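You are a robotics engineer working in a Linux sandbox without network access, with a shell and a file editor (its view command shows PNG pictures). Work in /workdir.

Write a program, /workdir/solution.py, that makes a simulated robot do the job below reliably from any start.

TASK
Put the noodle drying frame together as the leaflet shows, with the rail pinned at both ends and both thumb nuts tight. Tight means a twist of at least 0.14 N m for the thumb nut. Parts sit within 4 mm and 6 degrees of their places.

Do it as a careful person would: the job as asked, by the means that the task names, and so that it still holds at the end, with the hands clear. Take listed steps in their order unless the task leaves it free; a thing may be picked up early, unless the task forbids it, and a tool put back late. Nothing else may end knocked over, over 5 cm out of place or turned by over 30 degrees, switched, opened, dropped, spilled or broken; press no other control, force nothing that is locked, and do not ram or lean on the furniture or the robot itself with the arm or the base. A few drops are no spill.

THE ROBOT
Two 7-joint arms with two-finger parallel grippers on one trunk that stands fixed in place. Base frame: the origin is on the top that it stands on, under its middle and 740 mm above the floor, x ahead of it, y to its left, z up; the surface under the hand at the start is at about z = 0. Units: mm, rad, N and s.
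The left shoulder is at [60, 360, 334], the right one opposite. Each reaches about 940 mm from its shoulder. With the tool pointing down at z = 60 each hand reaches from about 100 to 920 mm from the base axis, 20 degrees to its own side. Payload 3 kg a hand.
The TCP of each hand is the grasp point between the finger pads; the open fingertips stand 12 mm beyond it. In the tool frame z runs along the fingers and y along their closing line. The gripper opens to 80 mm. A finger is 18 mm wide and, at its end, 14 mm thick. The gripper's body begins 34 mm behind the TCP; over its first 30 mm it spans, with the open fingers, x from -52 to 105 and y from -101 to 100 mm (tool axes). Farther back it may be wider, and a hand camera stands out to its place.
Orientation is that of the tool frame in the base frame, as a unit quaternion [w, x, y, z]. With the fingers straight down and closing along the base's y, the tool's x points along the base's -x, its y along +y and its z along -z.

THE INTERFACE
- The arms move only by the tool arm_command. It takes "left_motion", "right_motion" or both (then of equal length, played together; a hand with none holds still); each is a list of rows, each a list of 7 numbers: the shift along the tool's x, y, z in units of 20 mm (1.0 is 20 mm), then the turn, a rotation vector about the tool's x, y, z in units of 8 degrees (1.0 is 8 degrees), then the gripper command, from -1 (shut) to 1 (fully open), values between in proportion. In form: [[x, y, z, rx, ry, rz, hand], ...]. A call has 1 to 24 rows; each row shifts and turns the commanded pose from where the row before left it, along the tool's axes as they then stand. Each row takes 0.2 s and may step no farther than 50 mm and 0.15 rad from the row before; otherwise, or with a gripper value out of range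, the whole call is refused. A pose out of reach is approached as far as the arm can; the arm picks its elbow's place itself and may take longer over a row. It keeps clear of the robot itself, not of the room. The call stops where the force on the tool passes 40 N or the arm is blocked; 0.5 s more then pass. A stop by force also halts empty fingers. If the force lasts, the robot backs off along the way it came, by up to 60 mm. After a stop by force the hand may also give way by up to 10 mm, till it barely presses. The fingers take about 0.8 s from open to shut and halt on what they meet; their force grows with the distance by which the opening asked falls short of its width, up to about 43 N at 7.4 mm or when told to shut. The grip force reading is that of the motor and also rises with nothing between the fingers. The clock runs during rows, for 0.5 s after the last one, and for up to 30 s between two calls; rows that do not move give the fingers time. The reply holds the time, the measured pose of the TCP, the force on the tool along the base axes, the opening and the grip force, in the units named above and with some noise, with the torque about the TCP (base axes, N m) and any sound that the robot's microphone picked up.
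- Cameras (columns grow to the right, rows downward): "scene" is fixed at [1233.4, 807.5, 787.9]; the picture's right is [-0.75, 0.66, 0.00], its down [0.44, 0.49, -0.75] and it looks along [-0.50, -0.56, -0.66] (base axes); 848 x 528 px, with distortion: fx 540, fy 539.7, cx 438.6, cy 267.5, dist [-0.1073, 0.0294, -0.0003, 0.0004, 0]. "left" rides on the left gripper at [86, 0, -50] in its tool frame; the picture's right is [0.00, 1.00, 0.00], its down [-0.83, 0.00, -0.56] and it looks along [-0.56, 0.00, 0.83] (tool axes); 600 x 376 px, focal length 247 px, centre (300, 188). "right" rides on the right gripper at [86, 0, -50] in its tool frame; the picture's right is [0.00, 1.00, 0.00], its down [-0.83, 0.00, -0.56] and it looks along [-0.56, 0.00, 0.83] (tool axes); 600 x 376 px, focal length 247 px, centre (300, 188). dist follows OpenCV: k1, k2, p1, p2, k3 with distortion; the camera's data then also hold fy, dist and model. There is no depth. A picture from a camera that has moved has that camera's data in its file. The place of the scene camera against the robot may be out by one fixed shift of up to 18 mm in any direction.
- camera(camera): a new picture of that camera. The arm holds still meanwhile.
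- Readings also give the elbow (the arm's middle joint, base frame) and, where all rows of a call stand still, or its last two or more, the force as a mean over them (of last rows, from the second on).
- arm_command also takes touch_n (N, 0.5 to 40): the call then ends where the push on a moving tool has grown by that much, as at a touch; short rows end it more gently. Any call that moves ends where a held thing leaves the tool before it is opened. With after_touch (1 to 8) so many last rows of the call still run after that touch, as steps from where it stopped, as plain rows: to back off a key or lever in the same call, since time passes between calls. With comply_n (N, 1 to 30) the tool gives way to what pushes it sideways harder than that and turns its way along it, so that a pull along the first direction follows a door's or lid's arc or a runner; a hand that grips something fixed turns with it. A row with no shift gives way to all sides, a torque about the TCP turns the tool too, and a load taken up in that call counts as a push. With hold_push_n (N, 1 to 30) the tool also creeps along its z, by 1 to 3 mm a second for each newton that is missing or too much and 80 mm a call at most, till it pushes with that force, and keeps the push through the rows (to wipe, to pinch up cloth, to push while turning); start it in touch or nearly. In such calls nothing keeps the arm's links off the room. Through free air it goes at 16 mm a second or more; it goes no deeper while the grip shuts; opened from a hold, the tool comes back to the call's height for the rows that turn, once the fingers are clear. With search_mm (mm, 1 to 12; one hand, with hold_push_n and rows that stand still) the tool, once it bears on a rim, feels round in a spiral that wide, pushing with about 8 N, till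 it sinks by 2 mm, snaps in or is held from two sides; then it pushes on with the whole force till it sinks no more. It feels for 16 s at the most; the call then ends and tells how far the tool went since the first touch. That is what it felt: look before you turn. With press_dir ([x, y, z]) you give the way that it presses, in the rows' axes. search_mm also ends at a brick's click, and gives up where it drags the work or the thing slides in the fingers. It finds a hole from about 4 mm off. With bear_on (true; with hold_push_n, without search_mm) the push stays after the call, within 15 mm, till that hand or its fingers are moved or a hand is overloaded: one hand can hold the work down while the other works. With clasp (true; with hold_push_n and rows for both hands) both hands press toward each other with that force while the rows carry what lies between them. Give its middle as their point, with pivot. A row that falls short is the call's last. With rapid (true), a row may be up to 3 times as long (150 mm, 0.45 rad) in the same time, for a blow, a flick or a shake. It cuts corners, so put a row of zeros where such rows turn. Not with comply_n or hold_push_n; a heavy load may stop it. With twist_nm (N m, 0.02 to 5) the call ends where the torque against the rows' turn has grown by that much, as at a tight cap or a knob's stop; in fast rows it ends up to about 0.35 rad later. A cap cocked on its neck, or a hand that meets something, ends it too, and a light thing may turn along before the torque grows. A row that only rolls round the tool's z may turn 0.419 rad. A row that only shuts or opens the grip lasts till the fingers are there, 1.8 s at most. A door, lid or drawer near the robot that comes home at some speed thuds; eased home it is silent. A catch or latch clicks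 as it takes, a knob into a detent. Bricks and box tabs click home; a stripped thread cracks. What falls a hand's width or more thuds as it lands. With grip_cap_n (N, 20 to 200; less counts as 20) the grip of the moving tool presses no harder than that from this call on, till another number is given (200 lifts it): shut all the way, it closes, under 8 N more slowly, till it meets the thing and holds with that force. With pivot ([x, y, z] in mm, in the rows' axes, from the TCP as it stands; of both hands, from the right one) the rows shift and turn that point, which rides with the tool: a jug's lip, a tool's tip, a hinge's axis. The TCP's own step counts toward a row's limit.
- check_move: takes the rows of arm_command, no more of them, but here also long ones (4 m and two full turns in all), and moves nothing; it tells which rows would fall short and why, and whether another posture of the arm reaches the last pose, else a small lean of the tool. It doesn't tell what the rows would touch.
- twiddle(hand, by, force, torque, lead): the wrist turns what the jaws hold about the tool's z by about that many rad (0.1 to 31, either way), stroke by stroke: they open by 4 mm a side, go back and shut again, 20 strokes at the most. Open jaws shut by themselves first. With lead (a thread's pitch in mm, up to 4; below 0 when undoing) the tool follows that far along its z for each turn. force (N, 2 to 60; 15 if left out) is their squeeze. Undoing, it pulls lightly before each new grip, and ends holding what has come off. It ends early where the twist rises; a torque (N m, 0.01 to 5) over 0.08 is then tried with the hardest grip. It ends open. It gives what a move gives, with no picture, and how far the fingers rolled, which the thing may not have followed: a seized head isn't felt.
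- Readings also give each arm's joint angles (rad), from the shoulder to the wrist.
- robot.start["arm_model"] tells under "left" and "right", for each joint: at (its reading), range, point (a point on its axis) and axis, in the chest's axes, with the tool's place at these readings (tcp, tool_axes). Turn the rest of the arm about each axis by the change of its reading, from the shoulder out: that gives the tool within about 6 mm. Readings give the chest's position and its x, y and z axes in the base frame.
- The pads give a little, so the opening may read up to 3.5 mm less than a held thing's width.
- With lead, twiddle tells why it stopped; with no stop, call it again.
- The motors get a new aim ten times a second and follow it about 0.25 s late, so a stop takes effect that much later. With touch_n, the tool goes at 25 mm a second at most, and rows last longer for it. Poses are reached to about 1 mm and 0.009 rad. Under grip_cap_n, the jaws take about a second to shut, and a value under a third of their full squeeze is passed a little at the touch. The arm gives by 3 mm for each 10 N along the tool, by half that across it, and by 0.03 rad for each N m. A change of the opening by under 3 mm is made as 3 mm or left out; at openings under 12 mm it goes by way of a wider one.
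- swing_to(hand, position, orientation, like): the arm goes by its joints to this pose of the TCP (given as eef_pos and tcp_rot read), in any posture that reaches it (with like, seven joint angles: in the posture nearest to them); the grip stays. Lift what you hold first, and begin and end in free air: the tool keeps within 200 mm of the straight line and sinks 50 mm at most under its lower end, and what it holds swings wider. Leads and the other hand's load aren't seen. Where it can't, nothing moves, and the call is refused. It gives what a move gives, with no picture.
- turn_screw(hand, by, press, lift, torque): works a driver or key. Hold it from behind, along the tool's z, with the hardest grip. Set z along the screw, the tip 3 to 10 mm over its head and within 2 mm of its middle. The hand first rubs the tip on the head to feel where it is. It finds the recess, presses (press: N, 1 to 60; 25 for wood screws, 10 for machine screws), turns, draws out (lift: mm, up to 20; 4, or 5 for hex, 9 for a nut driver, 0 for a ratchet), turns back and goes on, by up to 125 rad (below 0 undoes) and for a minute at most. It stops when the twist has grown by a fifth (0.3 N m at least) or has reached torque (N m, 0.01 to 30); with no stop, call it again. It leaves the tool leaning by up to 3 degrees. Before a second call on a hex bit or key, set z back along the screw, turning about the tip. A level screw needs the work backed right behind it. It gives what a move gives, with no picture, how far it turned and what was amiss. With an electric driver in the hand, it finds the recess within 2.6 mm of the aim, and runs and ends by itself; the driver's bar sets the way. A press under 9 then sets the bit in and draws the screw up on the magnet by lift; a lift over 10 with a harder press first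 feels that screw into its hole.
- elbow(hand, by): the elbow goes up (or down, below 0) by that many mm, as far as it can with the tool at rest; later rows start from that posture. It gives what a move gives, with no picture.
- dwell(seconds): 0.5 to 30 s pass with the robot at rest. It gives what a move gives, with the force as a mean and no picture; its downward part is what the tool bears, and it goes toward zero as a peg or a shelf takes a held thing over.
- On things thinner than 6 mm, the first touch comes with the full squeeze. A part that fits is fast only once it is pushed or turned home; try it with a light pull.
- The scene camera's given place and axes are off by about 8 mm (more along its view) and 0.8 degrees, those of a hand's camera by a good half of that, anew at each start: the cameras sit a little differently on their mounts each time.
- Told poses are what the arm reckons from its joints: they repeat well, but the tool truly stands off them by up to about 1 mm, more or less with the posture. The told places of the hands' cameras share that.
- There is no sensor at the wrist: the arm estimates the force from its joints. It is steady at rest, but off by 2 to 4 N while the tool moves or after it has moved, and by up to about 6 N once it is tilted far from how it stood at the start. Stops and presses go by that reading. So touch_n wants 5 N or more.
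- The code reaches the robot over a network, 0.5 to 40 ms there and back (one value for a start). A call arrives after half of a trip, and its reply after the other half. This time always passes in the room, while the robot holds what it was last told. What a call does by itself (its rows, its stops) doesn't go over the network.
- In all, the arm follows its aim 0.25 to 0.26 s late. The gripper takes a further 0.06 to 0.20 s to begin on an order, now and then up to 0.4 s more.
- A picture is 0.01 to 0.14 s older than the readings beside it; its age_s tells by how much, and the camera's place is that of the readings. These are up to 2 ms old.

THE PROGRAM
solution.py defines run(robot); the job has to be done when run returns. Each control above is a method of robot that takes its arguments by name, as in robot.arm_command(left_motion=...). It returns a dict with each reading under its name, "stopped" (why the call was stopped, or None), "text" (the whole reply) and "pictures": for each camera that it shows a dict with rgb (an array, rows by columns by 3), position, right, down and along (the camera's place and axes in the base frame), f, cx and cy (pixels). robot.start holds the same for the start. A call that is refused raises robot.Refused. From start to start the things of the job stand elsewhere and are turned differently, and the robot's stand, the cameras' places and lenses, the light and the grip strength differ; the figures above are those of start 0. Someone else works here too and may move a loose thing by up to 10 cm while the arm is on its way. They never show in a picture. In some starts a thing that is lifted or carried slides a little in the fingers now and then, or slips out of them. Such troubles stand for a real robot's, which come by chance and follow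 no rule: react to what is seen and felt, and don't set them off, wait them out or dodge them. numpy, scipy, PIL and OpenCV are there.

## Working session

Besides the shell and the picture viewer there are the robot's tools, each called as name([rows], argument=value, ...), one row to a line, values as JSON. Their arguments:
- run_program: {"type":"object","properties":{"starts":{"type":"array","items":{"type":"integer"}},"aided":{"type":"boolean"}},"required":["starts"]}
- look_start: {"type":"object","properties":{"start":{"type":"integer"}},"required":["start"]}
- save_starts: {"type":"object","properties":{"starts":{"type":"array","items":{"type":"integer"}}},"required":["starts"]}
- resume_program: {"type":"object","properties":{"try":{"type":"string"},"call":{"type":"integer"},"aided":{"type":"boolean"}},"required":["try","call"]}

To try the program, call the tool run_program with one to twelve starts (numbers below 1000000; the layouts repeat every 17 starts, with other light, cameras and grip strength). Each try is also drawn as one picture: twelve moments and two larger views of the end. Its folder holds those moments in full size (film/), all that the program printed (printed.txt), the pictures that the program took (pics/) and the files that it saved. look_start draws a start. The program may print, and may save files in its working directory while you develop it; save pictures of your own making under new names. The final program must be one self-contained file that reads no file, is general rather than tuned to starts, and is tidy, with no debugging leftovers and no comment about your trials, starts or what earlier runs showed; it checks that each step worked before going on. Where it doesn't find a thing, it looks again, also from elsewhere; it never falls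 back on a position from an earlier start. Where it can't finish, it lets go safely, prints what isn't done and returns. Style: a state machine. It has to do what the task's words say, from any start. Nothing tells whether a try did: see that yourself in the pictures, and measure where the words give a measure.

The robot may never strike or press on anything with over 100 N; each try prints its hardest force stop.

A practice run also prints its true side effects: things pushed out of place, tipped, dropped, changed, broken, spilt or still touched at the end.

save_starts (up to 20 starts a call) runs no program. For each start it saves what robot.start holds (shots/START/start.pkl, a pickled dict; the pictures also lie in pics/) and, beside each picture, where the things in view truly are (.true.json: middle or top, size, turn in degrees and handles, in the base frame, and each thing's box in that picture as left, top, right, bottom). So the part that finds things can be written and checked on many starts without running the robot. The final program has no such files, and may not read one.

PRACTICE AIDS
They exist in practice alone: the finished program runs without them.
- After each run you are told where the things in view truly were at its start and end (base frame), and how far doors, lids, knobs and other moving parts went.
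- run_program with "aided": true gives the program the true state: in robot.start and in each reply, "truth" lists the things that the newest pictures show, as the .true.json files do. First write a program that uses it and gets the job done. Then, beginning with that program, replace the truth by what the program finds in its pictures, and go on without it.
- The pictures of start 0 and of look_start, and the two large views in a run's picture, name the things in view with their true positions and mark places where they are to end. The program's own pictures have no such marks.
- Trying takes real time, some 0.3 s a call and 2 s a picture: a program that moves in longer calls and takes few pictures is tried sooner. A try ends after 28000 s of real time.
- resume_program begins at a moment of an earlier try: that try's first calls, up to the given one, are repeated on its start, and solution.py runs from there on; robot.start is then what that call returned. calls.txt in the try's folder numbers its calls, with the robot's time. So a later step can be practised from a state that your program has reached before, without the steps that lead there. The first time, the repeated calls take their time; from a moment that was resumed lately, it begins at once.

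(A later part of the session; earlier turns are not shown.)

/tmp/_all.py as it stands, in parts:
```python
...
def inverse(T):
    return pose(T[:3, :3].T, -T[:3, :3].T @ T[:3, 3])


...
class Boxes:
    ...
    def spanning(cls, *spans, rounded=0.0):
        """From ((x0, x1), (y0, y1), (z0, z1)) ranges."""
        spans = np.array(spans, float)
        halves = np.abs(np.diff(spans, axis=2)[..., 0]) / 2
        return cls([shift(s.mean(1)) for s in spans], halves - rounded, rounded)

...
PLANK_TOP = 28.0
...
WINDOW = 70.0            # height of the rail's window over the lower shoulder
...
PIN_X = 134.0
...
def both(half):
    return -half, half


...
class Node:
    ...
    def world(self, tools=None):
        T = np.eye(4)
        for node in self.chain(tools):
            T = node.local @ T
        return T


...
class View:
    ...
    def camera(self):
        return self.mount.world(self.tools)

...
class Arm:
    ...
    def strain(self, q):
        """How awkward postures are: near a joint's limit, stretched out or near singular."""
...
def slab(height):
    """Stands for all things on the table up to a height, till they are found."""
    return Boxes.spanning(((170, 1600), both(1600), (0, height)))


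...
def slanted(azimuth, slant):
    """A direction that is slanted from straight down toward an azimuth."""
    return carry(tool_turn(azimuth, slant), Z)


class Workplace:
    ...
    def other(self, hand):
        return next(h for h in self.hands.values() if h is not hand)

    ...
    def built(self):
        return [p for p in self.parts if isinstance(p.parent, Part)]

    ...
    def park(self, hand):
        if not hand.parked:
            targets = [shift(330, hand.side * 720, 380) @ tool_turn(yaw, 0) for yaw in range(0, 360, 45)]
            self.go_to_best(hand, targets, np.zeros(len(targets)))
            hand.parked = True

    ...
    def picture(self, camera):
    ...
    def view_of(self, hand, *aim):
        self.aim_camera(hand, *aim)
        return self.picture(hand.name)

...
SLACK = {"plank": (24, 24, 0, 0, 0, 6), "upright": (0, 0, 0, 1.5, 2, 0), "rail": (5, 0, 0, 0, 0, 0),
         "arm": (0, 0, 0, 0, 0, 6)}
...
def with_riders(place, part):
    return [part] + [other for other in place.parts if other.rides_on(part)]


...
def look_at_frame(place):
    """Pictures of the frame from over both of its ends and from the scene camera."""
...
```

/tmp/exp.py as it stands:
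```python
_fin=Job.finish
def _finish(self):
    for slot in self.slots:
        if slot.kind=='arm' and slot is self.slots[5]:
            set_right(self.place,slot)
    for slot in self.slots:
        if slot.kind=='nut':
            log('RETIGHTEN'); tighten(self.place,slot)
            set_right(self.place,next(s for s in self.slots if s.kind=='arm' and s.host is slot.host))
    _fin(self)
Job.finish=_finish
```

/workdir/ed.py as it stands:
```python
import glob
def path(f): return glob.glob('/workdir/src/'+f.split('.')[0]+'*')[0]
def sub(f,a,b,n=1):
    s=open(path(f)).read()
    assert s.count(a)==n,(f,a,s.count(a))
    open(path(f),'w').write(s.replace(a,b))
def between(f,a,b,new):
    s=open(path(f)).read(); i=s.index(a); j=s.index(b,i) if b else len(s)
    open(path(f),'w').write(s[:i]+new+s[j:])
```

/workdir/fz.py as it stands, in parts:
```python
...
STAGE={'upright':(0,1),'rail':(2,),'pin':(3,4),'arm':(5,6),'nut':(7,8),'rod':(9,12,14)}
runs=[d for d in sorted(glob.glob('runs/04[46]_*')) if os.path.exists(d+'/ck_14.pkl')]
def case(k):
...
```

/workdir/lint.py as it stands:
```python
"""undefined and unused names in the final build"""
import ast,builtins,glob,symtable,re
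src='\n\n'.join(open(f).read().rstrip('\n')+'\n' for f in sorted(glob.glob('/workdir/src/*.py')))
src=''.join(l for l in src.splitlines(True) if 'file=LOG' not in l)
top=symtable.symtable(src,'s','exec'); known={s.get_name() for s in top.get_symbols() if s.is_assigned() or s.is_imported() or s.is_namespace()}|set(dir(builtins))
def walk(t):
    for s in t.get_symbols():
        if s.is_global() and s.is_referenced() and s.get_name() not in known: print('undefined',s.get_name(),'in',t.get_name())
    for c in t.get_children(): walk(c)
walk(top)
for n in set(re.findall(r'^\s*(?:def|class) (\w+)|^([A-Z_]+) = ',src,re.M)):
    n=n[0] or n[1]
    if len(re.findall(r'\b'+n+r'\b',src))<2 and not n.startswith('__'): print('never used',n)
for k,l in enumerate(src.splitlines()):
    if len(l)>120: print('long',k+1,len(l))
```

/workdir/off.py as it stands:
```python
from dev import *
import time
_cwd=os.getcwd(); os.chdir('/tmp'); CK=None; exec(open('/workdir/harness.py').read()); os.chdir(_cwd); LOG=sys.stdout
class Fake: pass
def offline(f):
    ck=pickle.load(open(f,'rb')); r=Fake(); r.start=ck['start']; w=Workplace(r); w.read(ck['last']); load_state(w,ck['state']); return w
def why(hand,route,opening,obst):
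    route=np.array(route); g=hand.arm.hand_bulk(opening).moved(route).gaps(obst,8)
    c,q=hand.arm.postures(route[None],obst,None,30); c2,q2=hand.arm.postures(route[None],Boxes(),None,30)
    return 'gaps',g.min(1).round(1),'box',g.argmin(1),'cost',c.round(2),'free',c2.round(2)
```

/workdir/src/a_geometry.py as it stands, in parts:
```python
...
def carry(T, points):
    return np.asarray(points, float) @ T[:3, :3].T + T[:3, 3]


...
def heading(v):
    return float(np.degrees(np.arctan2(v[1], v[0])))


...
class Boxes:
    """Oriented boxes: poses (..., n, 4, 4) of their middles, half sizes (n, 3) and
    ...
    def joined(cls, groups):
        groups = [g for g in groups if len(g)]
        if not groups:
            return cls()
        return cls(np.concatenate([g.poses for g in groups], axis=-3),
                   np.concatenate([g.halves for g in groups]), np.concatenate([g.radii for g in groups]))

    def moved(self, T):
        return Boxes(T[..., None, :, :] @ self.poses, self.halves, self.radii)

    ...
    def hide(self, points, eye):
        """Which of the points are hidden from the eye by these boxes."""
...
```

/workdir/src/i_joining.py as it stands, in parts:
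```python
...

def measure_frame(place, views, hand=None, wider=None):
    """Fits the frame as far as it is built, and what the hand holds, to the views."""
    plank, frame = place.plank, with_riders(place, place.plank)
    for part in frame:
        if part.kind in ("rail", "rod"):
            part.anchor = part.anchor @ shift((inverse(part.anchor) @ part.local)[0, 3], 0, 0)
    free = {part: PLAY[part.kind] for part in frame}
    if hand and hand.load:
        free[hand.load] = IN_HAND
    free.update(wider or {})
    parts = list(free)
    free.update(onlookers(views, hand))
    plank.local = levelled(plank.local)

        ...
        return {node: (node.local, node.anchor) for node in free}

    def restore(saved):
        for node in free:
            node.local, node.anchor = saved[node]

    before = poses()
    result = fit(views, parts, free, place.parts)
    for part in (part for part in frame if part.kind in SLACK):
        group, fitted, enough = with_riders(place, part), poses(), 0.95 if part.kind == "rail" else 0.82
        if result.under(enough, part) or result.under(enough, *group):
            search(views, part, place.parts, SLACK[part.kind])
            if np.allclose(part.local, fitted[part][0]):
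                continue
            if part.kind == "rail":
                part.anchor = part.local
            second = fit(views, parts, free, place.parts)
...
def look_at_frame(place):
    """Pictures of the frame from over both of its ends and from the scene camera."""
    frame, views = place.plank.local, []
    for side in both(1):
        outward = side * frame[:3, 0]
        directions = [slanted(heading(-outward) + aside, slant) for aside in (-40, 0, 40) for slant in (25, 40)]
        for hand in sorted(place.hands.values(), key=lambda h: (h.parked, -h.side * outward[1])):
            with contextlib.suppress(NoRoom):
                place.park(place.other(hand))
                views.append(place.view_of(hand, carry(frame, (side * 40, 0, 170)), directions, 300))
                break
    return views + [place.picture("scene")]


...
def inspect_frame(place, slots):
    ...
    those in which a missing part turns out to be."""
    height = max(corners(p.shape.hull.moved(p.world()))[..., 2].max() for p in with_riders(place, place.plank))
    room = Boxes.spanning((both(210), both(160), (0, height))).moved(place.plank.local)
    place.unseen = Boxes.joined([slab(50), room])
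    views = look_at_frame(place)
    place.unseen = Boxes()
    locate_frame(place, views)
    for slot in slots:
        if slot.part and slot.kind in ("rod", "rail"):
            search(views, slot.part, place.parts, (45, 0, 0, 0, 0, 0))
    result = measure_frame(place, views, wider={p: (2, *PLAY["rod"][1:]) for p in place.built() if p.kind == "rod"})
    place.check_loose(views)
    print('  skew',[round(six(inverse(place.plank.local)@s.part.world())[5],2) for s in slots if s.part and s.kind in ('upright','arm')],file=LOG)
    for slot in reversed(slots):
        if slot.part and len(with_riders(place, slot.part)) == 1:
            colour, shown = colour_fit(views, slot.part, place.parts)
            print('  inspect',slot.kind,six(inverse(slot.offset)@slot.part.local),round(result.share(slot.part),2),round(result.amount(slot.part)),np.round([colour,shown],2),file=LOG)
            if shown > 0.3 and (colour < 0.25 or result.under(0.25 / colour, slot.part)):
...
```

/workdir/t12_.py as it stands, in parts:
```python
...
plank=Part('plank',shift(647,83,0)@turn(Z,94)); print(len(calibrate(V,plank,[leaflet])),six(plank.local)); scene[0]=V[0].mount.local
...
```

```bash
cd /workdir; rm -rf /tmp/src_050; cp -r src /tmp/src_050; cat > e_.py <<'E'
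from ed import sub
sub('i_','''def measure_frame(place, views, hand=None, wider=None):
''','''def pinned(place, part):
    """Whether a part is a rail with both of its pins in, which keep it from sliding."""
    return part.kind == "rail" and len(with_riders(place, part)) == 3


def measure_frame(place, views, hand=None, wider=None):
''')
sub('i_','''        if part.kind in ("rail", "rod"):
            part.anchor''','''        if part.kind in ("rail", "rod") and not pinned(place, part):
            part.anchor''')
sub('i_','''    for part in (part for part in frame if part.kind in SLACK):''','''    for part in (part for part in frame if part.kind in SLACK and not pinned(place, part)):''')
sub('i_','''        if slot.part and slot.kind in ("rod", "rail"):
''','''        if slot.part and slot.kind in ("rod", "rail") and not pinned(place, slot.part):
''')
sub('i_','''    """Pictures of the frame from over both of its ends and from the scene camera."""
    frame, views = place.plank.local, []
    for side in both(1):
        outward = side * frame[:3, 0]
        directions = [slanted(heading(-outward) + aside, slant) for aside in (-40, 0, 40) for slant in (25, 40)]
        for hand in sorted(place.hands.values(), key=lambda h: (h.parked, -h.side * outward[1])):
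            with contextlib.suppress(NoRoom):
                place.park(place.other(hand))
                views.append(place.view_of(hand, carry(frame, (side * 40, 0, 170)), directions, 300))
                break
    return views + [place.picture("scene")]
''','''    """Pictures of the frame from the scene camera and from over both of its ends, if possible with the pins in sight."""
    frame, views = place.plank.local, []
    screens = Boxes.joined([p.shape.solid.moved(p.world()) for p in place.parts if p.kind == "plank"
                            or (p in place.built() and p.kind != "pin")])
    for side in both(1):
        outward = side * frame[:3, 0]
        directions = [slanted(heading(-outward) + aside, slant) for aside in (-40, 0, 40) for slant in (25, 40)]
        head = carry(frame, [(side * PIN_X + x, y, PLANK_TOP + WINDOW + 25) for x in both(5) for y in (-7, 0, 7)])
        for hand in sorted(place.hands.values(), key=lambda h: (h.parked, -h.side * outward[1])):
            with contextlib.suppress(NoRoom):
                place.park(place.other(hand))
                views.append(place.view_of(hand, carry(frame, (side * 40, 0, 170)), directions, 300,
                                           lambda tool: 3 * screens.hide(head, (tool @ hand.mount.local)[:3, 3]).mean()))
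                break
    return views + [place.picture("scene")]
''')
E
python3 e_.py; grep -n -A22 "def hide" src/a_geometry.py; grep -n -A8 "def joined" src/a_geometry.py; grep -n -A6 "def attach" src/*.py; python3 lint.py
```

```text
145:    def hide(self, points, eye):
146-        """Which of the points are hidden from the eye by these boxes."""
147-        if not len(self) or not len(points):
148-            return np.zeros(len(points), bool)
149-        R, c, half = self.poses[:, :3, :3], self.poses[:, :3, 3], self.halves + self.radii[:, None]
150-        middle = points.mean(0)
151-        way = middle - eye
152-        s = np.clip((c - eye) @ way / (way @ way), 0, 1)
153-        reach = np.linalg.norm(points - middle, axis=1).max() + np.linalg.norm(half, axis=1)
154-        near = np.linalg.norm(eye + s[:, None] * way - c, axis=1) < reach
155-        R, c, half = R[near], c[near], half[near, None]
156-        start = (eye - c)[:, None] @ R
157-        step = (points - eye) @ R
158-        step = np.where(np.abs(step) < 1e-9, 1e-9, step)
159-        a, b = (-half - start) / step, (half - start) / step
160-        enter, leave = np.minimum(a, b).max(2), np.maximum(a, b).min(2)
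161-        return ((enter < leave) & (enter > 0) & (enter < 1)).any(0)
162-
163-    def gaps(self, other, limit=40.0):
164-        """Least separation of each of these boxes from the others, at most limit."""
165-        poses = self.poses.reshape(-1, 4, 4)
166-        result = np.full(len(poses), float(limit))
167-        if not len(self) or not len(other):
132:    def joined(cls, groups):
133-        groups = [g for g in groups if len(g)]
134-        if not groups:
135-            return cls()
136-        return cls(np.concatenate([g.poses for g in groups], axis=-3),
137-                   np.concatenate([g.halves for g in groups]), np.concatenate([g.radii for g in groups]))
138-
139-    def moved(self, T):
140-        return Boxes(T[..., None, :, :] @ self.poses, self.halves, self.radii)
src/b_shapes.py:251:    def attach(self, parent, local):
src/b_shapes.py-252-        self.parent, self.local, self.anchor = parent, local, local if parent else None
src/b_shapes.py-253-
src/b_shapes.py-254-    def chain(self, tools):
src/b_shapes.py-255-        parent = tools[self.parent] if isinstance(self.parent, str) else self.parent
src/b_shapes.py-256-        return [self] + (parent.chain(tools) if parent else [])
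src/b_shapes.py-257-
long 2587 121
long 2599 121
```

```bash
cd /workdir; cat > e_.py <<'E'
from ed import sub
sub('i_','''    """Pictures of the frame from the scene camera and from over both of its ends, if possible with the pins in sight."""
    frame, views = place.plank.local, []
    screens = Boxes.joined([p.shape.solid.moved(p.world()) for p in place.parts if p.kind == "plank"
                            or (p in place.built() and p.kind != "pin")])
''','''    """Pictures of the frame from over both of its ends, with the pins in sight, and from the scene camera."""
    frame, views = place.plank.local, []
    screens = Boxes.joined([p.shape.solid.moved(p.world()) for p in place.built() if p.kind != "pin"])
''')
sub('i_','''        head = carry(frame, [(side''','''        pin = carry(frame, [(side''')
sub('i_','''screens.hide(head, ''','''screens.hide(pin, ''')
E
python3 e_.py; python3 lint.py; cat > t14_.py <<'E'
from off import *
import dev
for d in sorted(glob.glob('runs/046_*'))[:8]+['runs/048_start171']:
  for ck in ('ck_15.pkl','ck_14.pkl'):
    if not os.path.exists(d+'/'+ck): continue
    w=offline(d+'/'+ck); out=[]
    w.unseen=Boxes.joined([slab(50),Boxes.spanning((both(210),both(160),(0,236))).moved(w.plank.local)])
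    for h in w.hands.values(): h.open=lambda:None
    def travel(hand,joints,target):
        hand.joints,hand.pose,hand.parked=joints,target,False
        if abs(target[1,3])<700: out.append((hand.name,carry(inverse(w.plank.local),(target@hand.mount.local)[:3,3]).round().tolist(),round(float(hand.arm.strain(joints[None])[0]),1)))
    w.travel=travel; w.picture=lambda c:None
    look_at_frame(w); print(d[5:],ck,out,flush=True); break
w=offline('runs/048_start171/ck_00.pkl'); w.travel=travel; w.picture=lambda c:None
for h in w.hands.values(): h.open=lambda:None
print(len(look_at_frame(w)))
E
timeout 300 python3 t14_.py 2>&1 | cut -c1-190; timeout 200 python3 t12_.py 2>&1 | grep -E "^\(|Error"
```

```text
046_start138 ck_15.pkl [('right', [-233.0, 0.0, 400.0], 0.0), ('right', [188.0, 124.0, 400.0], 0.3)]
046_start139 ck_15.pkl [('right', [-233.0, 0.0, 400.0], 0.0), ('right', [167.0, 0.0, 442.0], 0.1)]
046_start140 ck_15.pkl [('right', [-233.0, 0.0, 400.0], 0.0), ('right', [167.0, 0.0, 442.0], 0.2)]
046_start141 ck_15.pkl [('right', [-233.0, 0.0, 400.0], 0.0), ('right', [167.0, 0.0, 442.0], 0.1)]
046_start143 ck_15.pkl [('left', [-167.0, 0.0, 442.0], 0.2), ('left', [167.0, 0.0, 442.0], 0.0)]
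046_start144 ck_15.pkl [('right', [-167.0, -0.0, 442.0], 0.1), ('right', [137.0, 81.0, 442.0], 0.3)]
046_start145 ck_15.pkl [('right', [-233.0, -0.0, 400.0], 0.0), ('right', [188.0, 124.0, 400.0], 0.3)]
048_start171 ck_15.pkl [('right', [-233.0, 0.0, 400.0], 0.0), ('right', [188.0, 124.0, 400.0], 0.3)]
3
(688, 692, 693) rail [ 0.06  0.24 -0.01] empty []
(2129, 2134, 2135) rail [0.26 0.64 0.01] empty []
```

```bash
cd /workdir && ls && cat build.py | head -60 && diff -r src /tmp/src_050
```

```text
ba.pkl
build.py
dev.py
e1.py
e2.py
e3.py
e_.py
ed.py
fz.py
gd.sh
geo.py
go.sh
harness.py
lg.sh
lib0.py
lint.py
ll.sh
m.py
mont.py
nutviews.pkl
off.py
pics
rp.py
rp_new.py
rq.sh
runs
shots
sm.sh
solution.py
solution_17tries.bak
src
start0
sur.py
sv.py
t1.py
t10.py
t10_.py
t11.py
t11_.py
t12.py
t12_.py
t13.py
t13_.py
t14.py
t14_.py
t15.py
t16.py
t17.py
t18.py
t2.py
t2_.py
t3.py
t3_.py
t4.py
t4_.py
t5.py
t5_.py
t6.py
t6_.py
t7.py
t7_.py
t8.py
t8_.py
t9.py
t9_.py
t_.py
t_near.py
t_plan.py
t_x.py
v
vs.py
x1.py
x2.py
x3.py
x4.py
x5.py
x6.py
xd.py
xj.py
"""build.py                       -> final solution.py
   build.py exp.py [ck_x.pkl]     -> solution.py = sources + dev harness + experiment files (+ embedded checkpoint)"""
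import glob,sys,base64,zlib,pickle
src='\n\n'.join(open(f).read().rstrip('\n')+'\n' for f in sorted(glob.glob('/workdir/src/*.py')))
if len(sys.argv)>1:
    src+='\n\nCK=None\n'+open('/workdir/harness.py').read()
    for f in sys.argv[1:]:
        if f.endswith('.pkl'):
            src+='\nCK=%r\n'%base64.b64encode(zlib.compress(open(f,'rb').read())); print('resume at call',pickle.load(open(f,'rb'))['call'])
        else: src+='\n\n'+open(f).read()
if len(sys.argv)==1: src=''.join(l for l in src.splitlines(True) if 'file=LOG' not in l)
compile(src,'solution.py','exec')
open('/workdir/solution.py','w').write(src); print(len(src.splitlines()),'lines')
diff -r src/i_joining.py /tmp/src_050/i_joining.py
87,91d86
< def pinned(place, part):
<     """Whether a part is a rail with both of its pins in, which keep it from sliding."""
<     return part.kind == "rail" and len(with_riders(place, part)) == 3
< 
< 
96c91
<         if part.kind in ("rail", "rod") and not pinned(place, part):
---
>         if part.kind in ("rail", "rod"):
115c110
<     for part in (part for part in frame if part.kind in SLACK and not pinned(place, part)):
---
>     for part in (part for part in frame if part.kind in SLACK):
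454c449
<     """Pictures of the frame from over both of its ends, with the pins in sight, and from the scene camera."""
---
>     """Pictures of the frame from over both of its ends and from the scene camera."""
456d450
<     screens = Boxes.joined([p.shape.solid.moved(p.world()) for p in place.built() if p.kind != "pin"])
460d453
<         pin = carry(frame, [(side * PIN_X + x, y, PLANK_TOP + WINDOW + 25) for x in both(5) for y in (-7, 0, 7)])
464,465c457
<                 views.append(place.view_of(hand, carry(frame, (side * 40, 0, 170)), directions, 300,
<                                            lambda tool: 3 * screens.hide(pin, (tool @ hand.mount.local)[:3, 3]).mean()))
---
>                 views.append(place.view_of(hand, carry(frame, (side * 40, 0, 170)), directions, 300))
502c494
<         if slot.part and slot.kind in ("rod", "rail") and not pinned(place, slot.part):
---
>         if slot.part and slot.kind in ("rod", "rail"):
```

```bash
cd /workdir && python3 build.py && python3 lint.py; md5sum solution.py; cp -r src /tmp/src_051; cp solution.py /tmp/solution_051.py; sed -n 80,135p src/i_joining.py; sed -n 445,540p src/i_joining.py
```

```text
2798 lines
d5ffaf6f13ea23d91d6f13a1d220f15b  solution.py
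            + [Slot("rod", base, shift(0, y, height)) for y in NOTCHES])


def with_riders(place, part):
    return [part] + [other for other in place.parts if other.rides_on(part)]


def pinned(place, part):
    """Whether a part is a rail with both of its pins in, which keep it from sliding."""
    return part.kind == "rail" and len(with_riders(place, part)) == 3


def measure_frame(place, views, hand=None, wider=None):
    """Fits the frame as far as it is built, and what the hand holds, to the views."""
    plank, frame = place.plank, with_riders(place, place.plank)
    for part in frame:
        if part.kind in ("rail", "rod") and not pinned(place, part):
            part.anchor = part.anchor @ shift((inverse(part.anchor) @ part.local)[0, 3], 0, 0)
    free = {part: PLAY[part.kind] for part in frame}
    if hand and hand.load:
        free[hand.load] = IN_HAND
    free.update(wider or {})
    parts = list(free)
    free.update(onlookers(views, hand))
    plank.local = levelled(plank.local)

    def poses():
        return {node: (node.local, node.anchor) for node in free}

    def restore(saved):
        for node in free:
            node.local, node.anchor = saved[node]

    before = poses()
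    result = fit(views, parts, free, place.parts)
    for part in (part for part in frame if part.kind in SLACK and not pinned(place, part)):
        group, fitted, enough = with_riders(place, part), poses(), 0.95 if part.kind == "rail" else 0.82
        if result.under(enough, part) or result.under(enough, *group):
            search(views, part, place.parts, SLACK[part.kind])
            if np.allclose(part.local, fitted[part][0]):
                continue
            if part.kind == "rail":
                part.anchor = part.local
            second = fit(views, parts, free, place.parts)
            if second.amount(*parts) > result.amount(*parts) + 1 + 0.04 * result.expected(*group):
                print('SHIFTED',part.kind,six(fitted[part][0]),six(part.local),round(result.amount(*parts)),round(second.amount(*parts)),file=LOG)
                result = second
            else:
                restore(fitted)
    if result.under(0.5, *frame):
        print('LOST FRAME',shares(result),file=LOG)
        restore(before)
        raise Trouble("the frame is not where it was")
    return result


    slot.settled = False
    let_go(hand, 14)


# ----------------------------------------------------------------------------
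# Checking the frame
# ----------------------------------------------------------------------------

def look_at_frame(place):
    """Pictures of the frame from over both of its ends, with the pins in sight, and from the scene camera."""
    frame, views = place.plank.local, []
    screens = Boxes.joined([p.shape.solid.moved(p.world()) for p in place.built() if p.kind != "pin"])
    for side in both(1):
        outward = side * frame[:3, 0]
        directions = [slanted(heading(-outward) + aside, slant) for aside in (-40, 0, 40) for slant in (25, 40)]
        pin = carry(frame, [(side * PIN_X + x, y, PLANK_TOP + WINDOW + 25) for x in both(5) for y in (-7, 0, 7)])
        for hand in sorted(place.hands.values(), key=lambda h: (h.parked, -h.side * outward[1])):
            with contextlib.suppress(NoRoom):
                place.park(place.other(hand))
                views.append(place.view_of(hand, carry(frame, (side * 40, 0, 170)), directions, 300,
                                           lambda tool: 3 * screens.hide(pin, (tool @ hand.mount.local)[:3, 3]).mean()))
                break
    return views + [place.picture("scene")]


def locate_frame(place, views):
    """Finds the plank, with all that is on it, also where it has been moved."""
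    plank, before, frame = place.plank, place.plank.local, with_riders(place, place.plank)

    def share():
        return fit(views, frame, {plank: FLAT}, place.parts).share(*frame)

    trials = [(share(), plank.local)]
    if trials[0][0] < 0.7:
        others = [part for part in place.parts if part not in frame]
        seen = [T for view in views for _, T in guesses(view, plank.shape, pose(), around(before, 150), others, 2)]
        for T in [before] + seen:
            plank.local = T if T[:3, 0] @ before[:3, 0] > 0 else T @ turn(Z, 180)
            search(views, plank, place.parts, (30, 30, 0, 0, 0, 5))
            trials.append((share(), plank.local))
        print('LOCATE',six(before),[(round(t[0],2),six(t[1])[[0,1,5]].tolist()) for t in trials],file=LOG)
    score, plank.local = max(trials, key=lambda trial: trial[0])
    if score < 0.5:
        plank.local = before
        raise Trouble("the plank is not in view")


def inspect_frame(place, slots):
    """Measures the frame afresh. Empties the slots that have lost their parts, and fills
    those in which a missing part turns out to be."""
    height = max(corners(p.shape.hull.moved(p.world()))[..., 2].max() for p in with_riders(place, place.plank))
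    room = Boxes.spanning((both(210), both(160), (0, height))).moved(place.plank.local)
    place.unseen = Boxes.joined([slab(50), room])
    views = look_at_frame(place)
    place.unseen = Boxes()
    locate_frame(place, views)
    for slot in slots:
        if slot.part and slot.kind in ("rod", "rail") and not pinned(place, slot.part):
            search(views, slot.part, place.parts, (45, 0, 0, 0, 0, 0))
    result = measure_frame(place, views, wider={p: (2, *PLAY["rod"][1:]) for p in place.built() if p.kind == "rod"})
    place.check_loose(views)
    print('  skew',[round(six(inverse(place.plank.local)@s.part.world())[5],2) for s in slots if s.part and s.kind in ('upright','arm')],file=LOG)
    for slot in reversed(slots):
        if slot.part and len(with_riders(place, slot.part)) == 1:
            colour, shown = colour_fit(views, slot.part, place.parts)
            print('  inspect',slot.kind,six(inverse(slot.offset)@slot.part.local),round(result.share(slot.part),2),round(result.amount(slot.part)),np.round([colour,shown],2),file=LOG)
            if shown > 0.3 and (colour < 0.25 or result.under(0.25 / colour, slot.part)):
                place.forget(slot.part)
                slot.part = None
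    for slot in slots:
        if not slot.part and slot.host.part and place.missing(slot.kind):
            part = Part(slot.kind, slot.offset, slot.host.part)
            along, up = 45 * (slot.kind in ("rod", "rail")), 7 * (slot.kind == "nut")
            search(views, part, place.parts, (along, 0, up, 0, 0, 0))
            if merit(views, part, place.parts, PLAY[slot.kind]) > 0.75:
                print('FOUND IN SLOT',slot.kind,file=LOG)
                slot.fill(part, inverse(slot.offset) @ part.local)
                slot.settled = slot.kind != "nut"
                place.parts.append(part)
```

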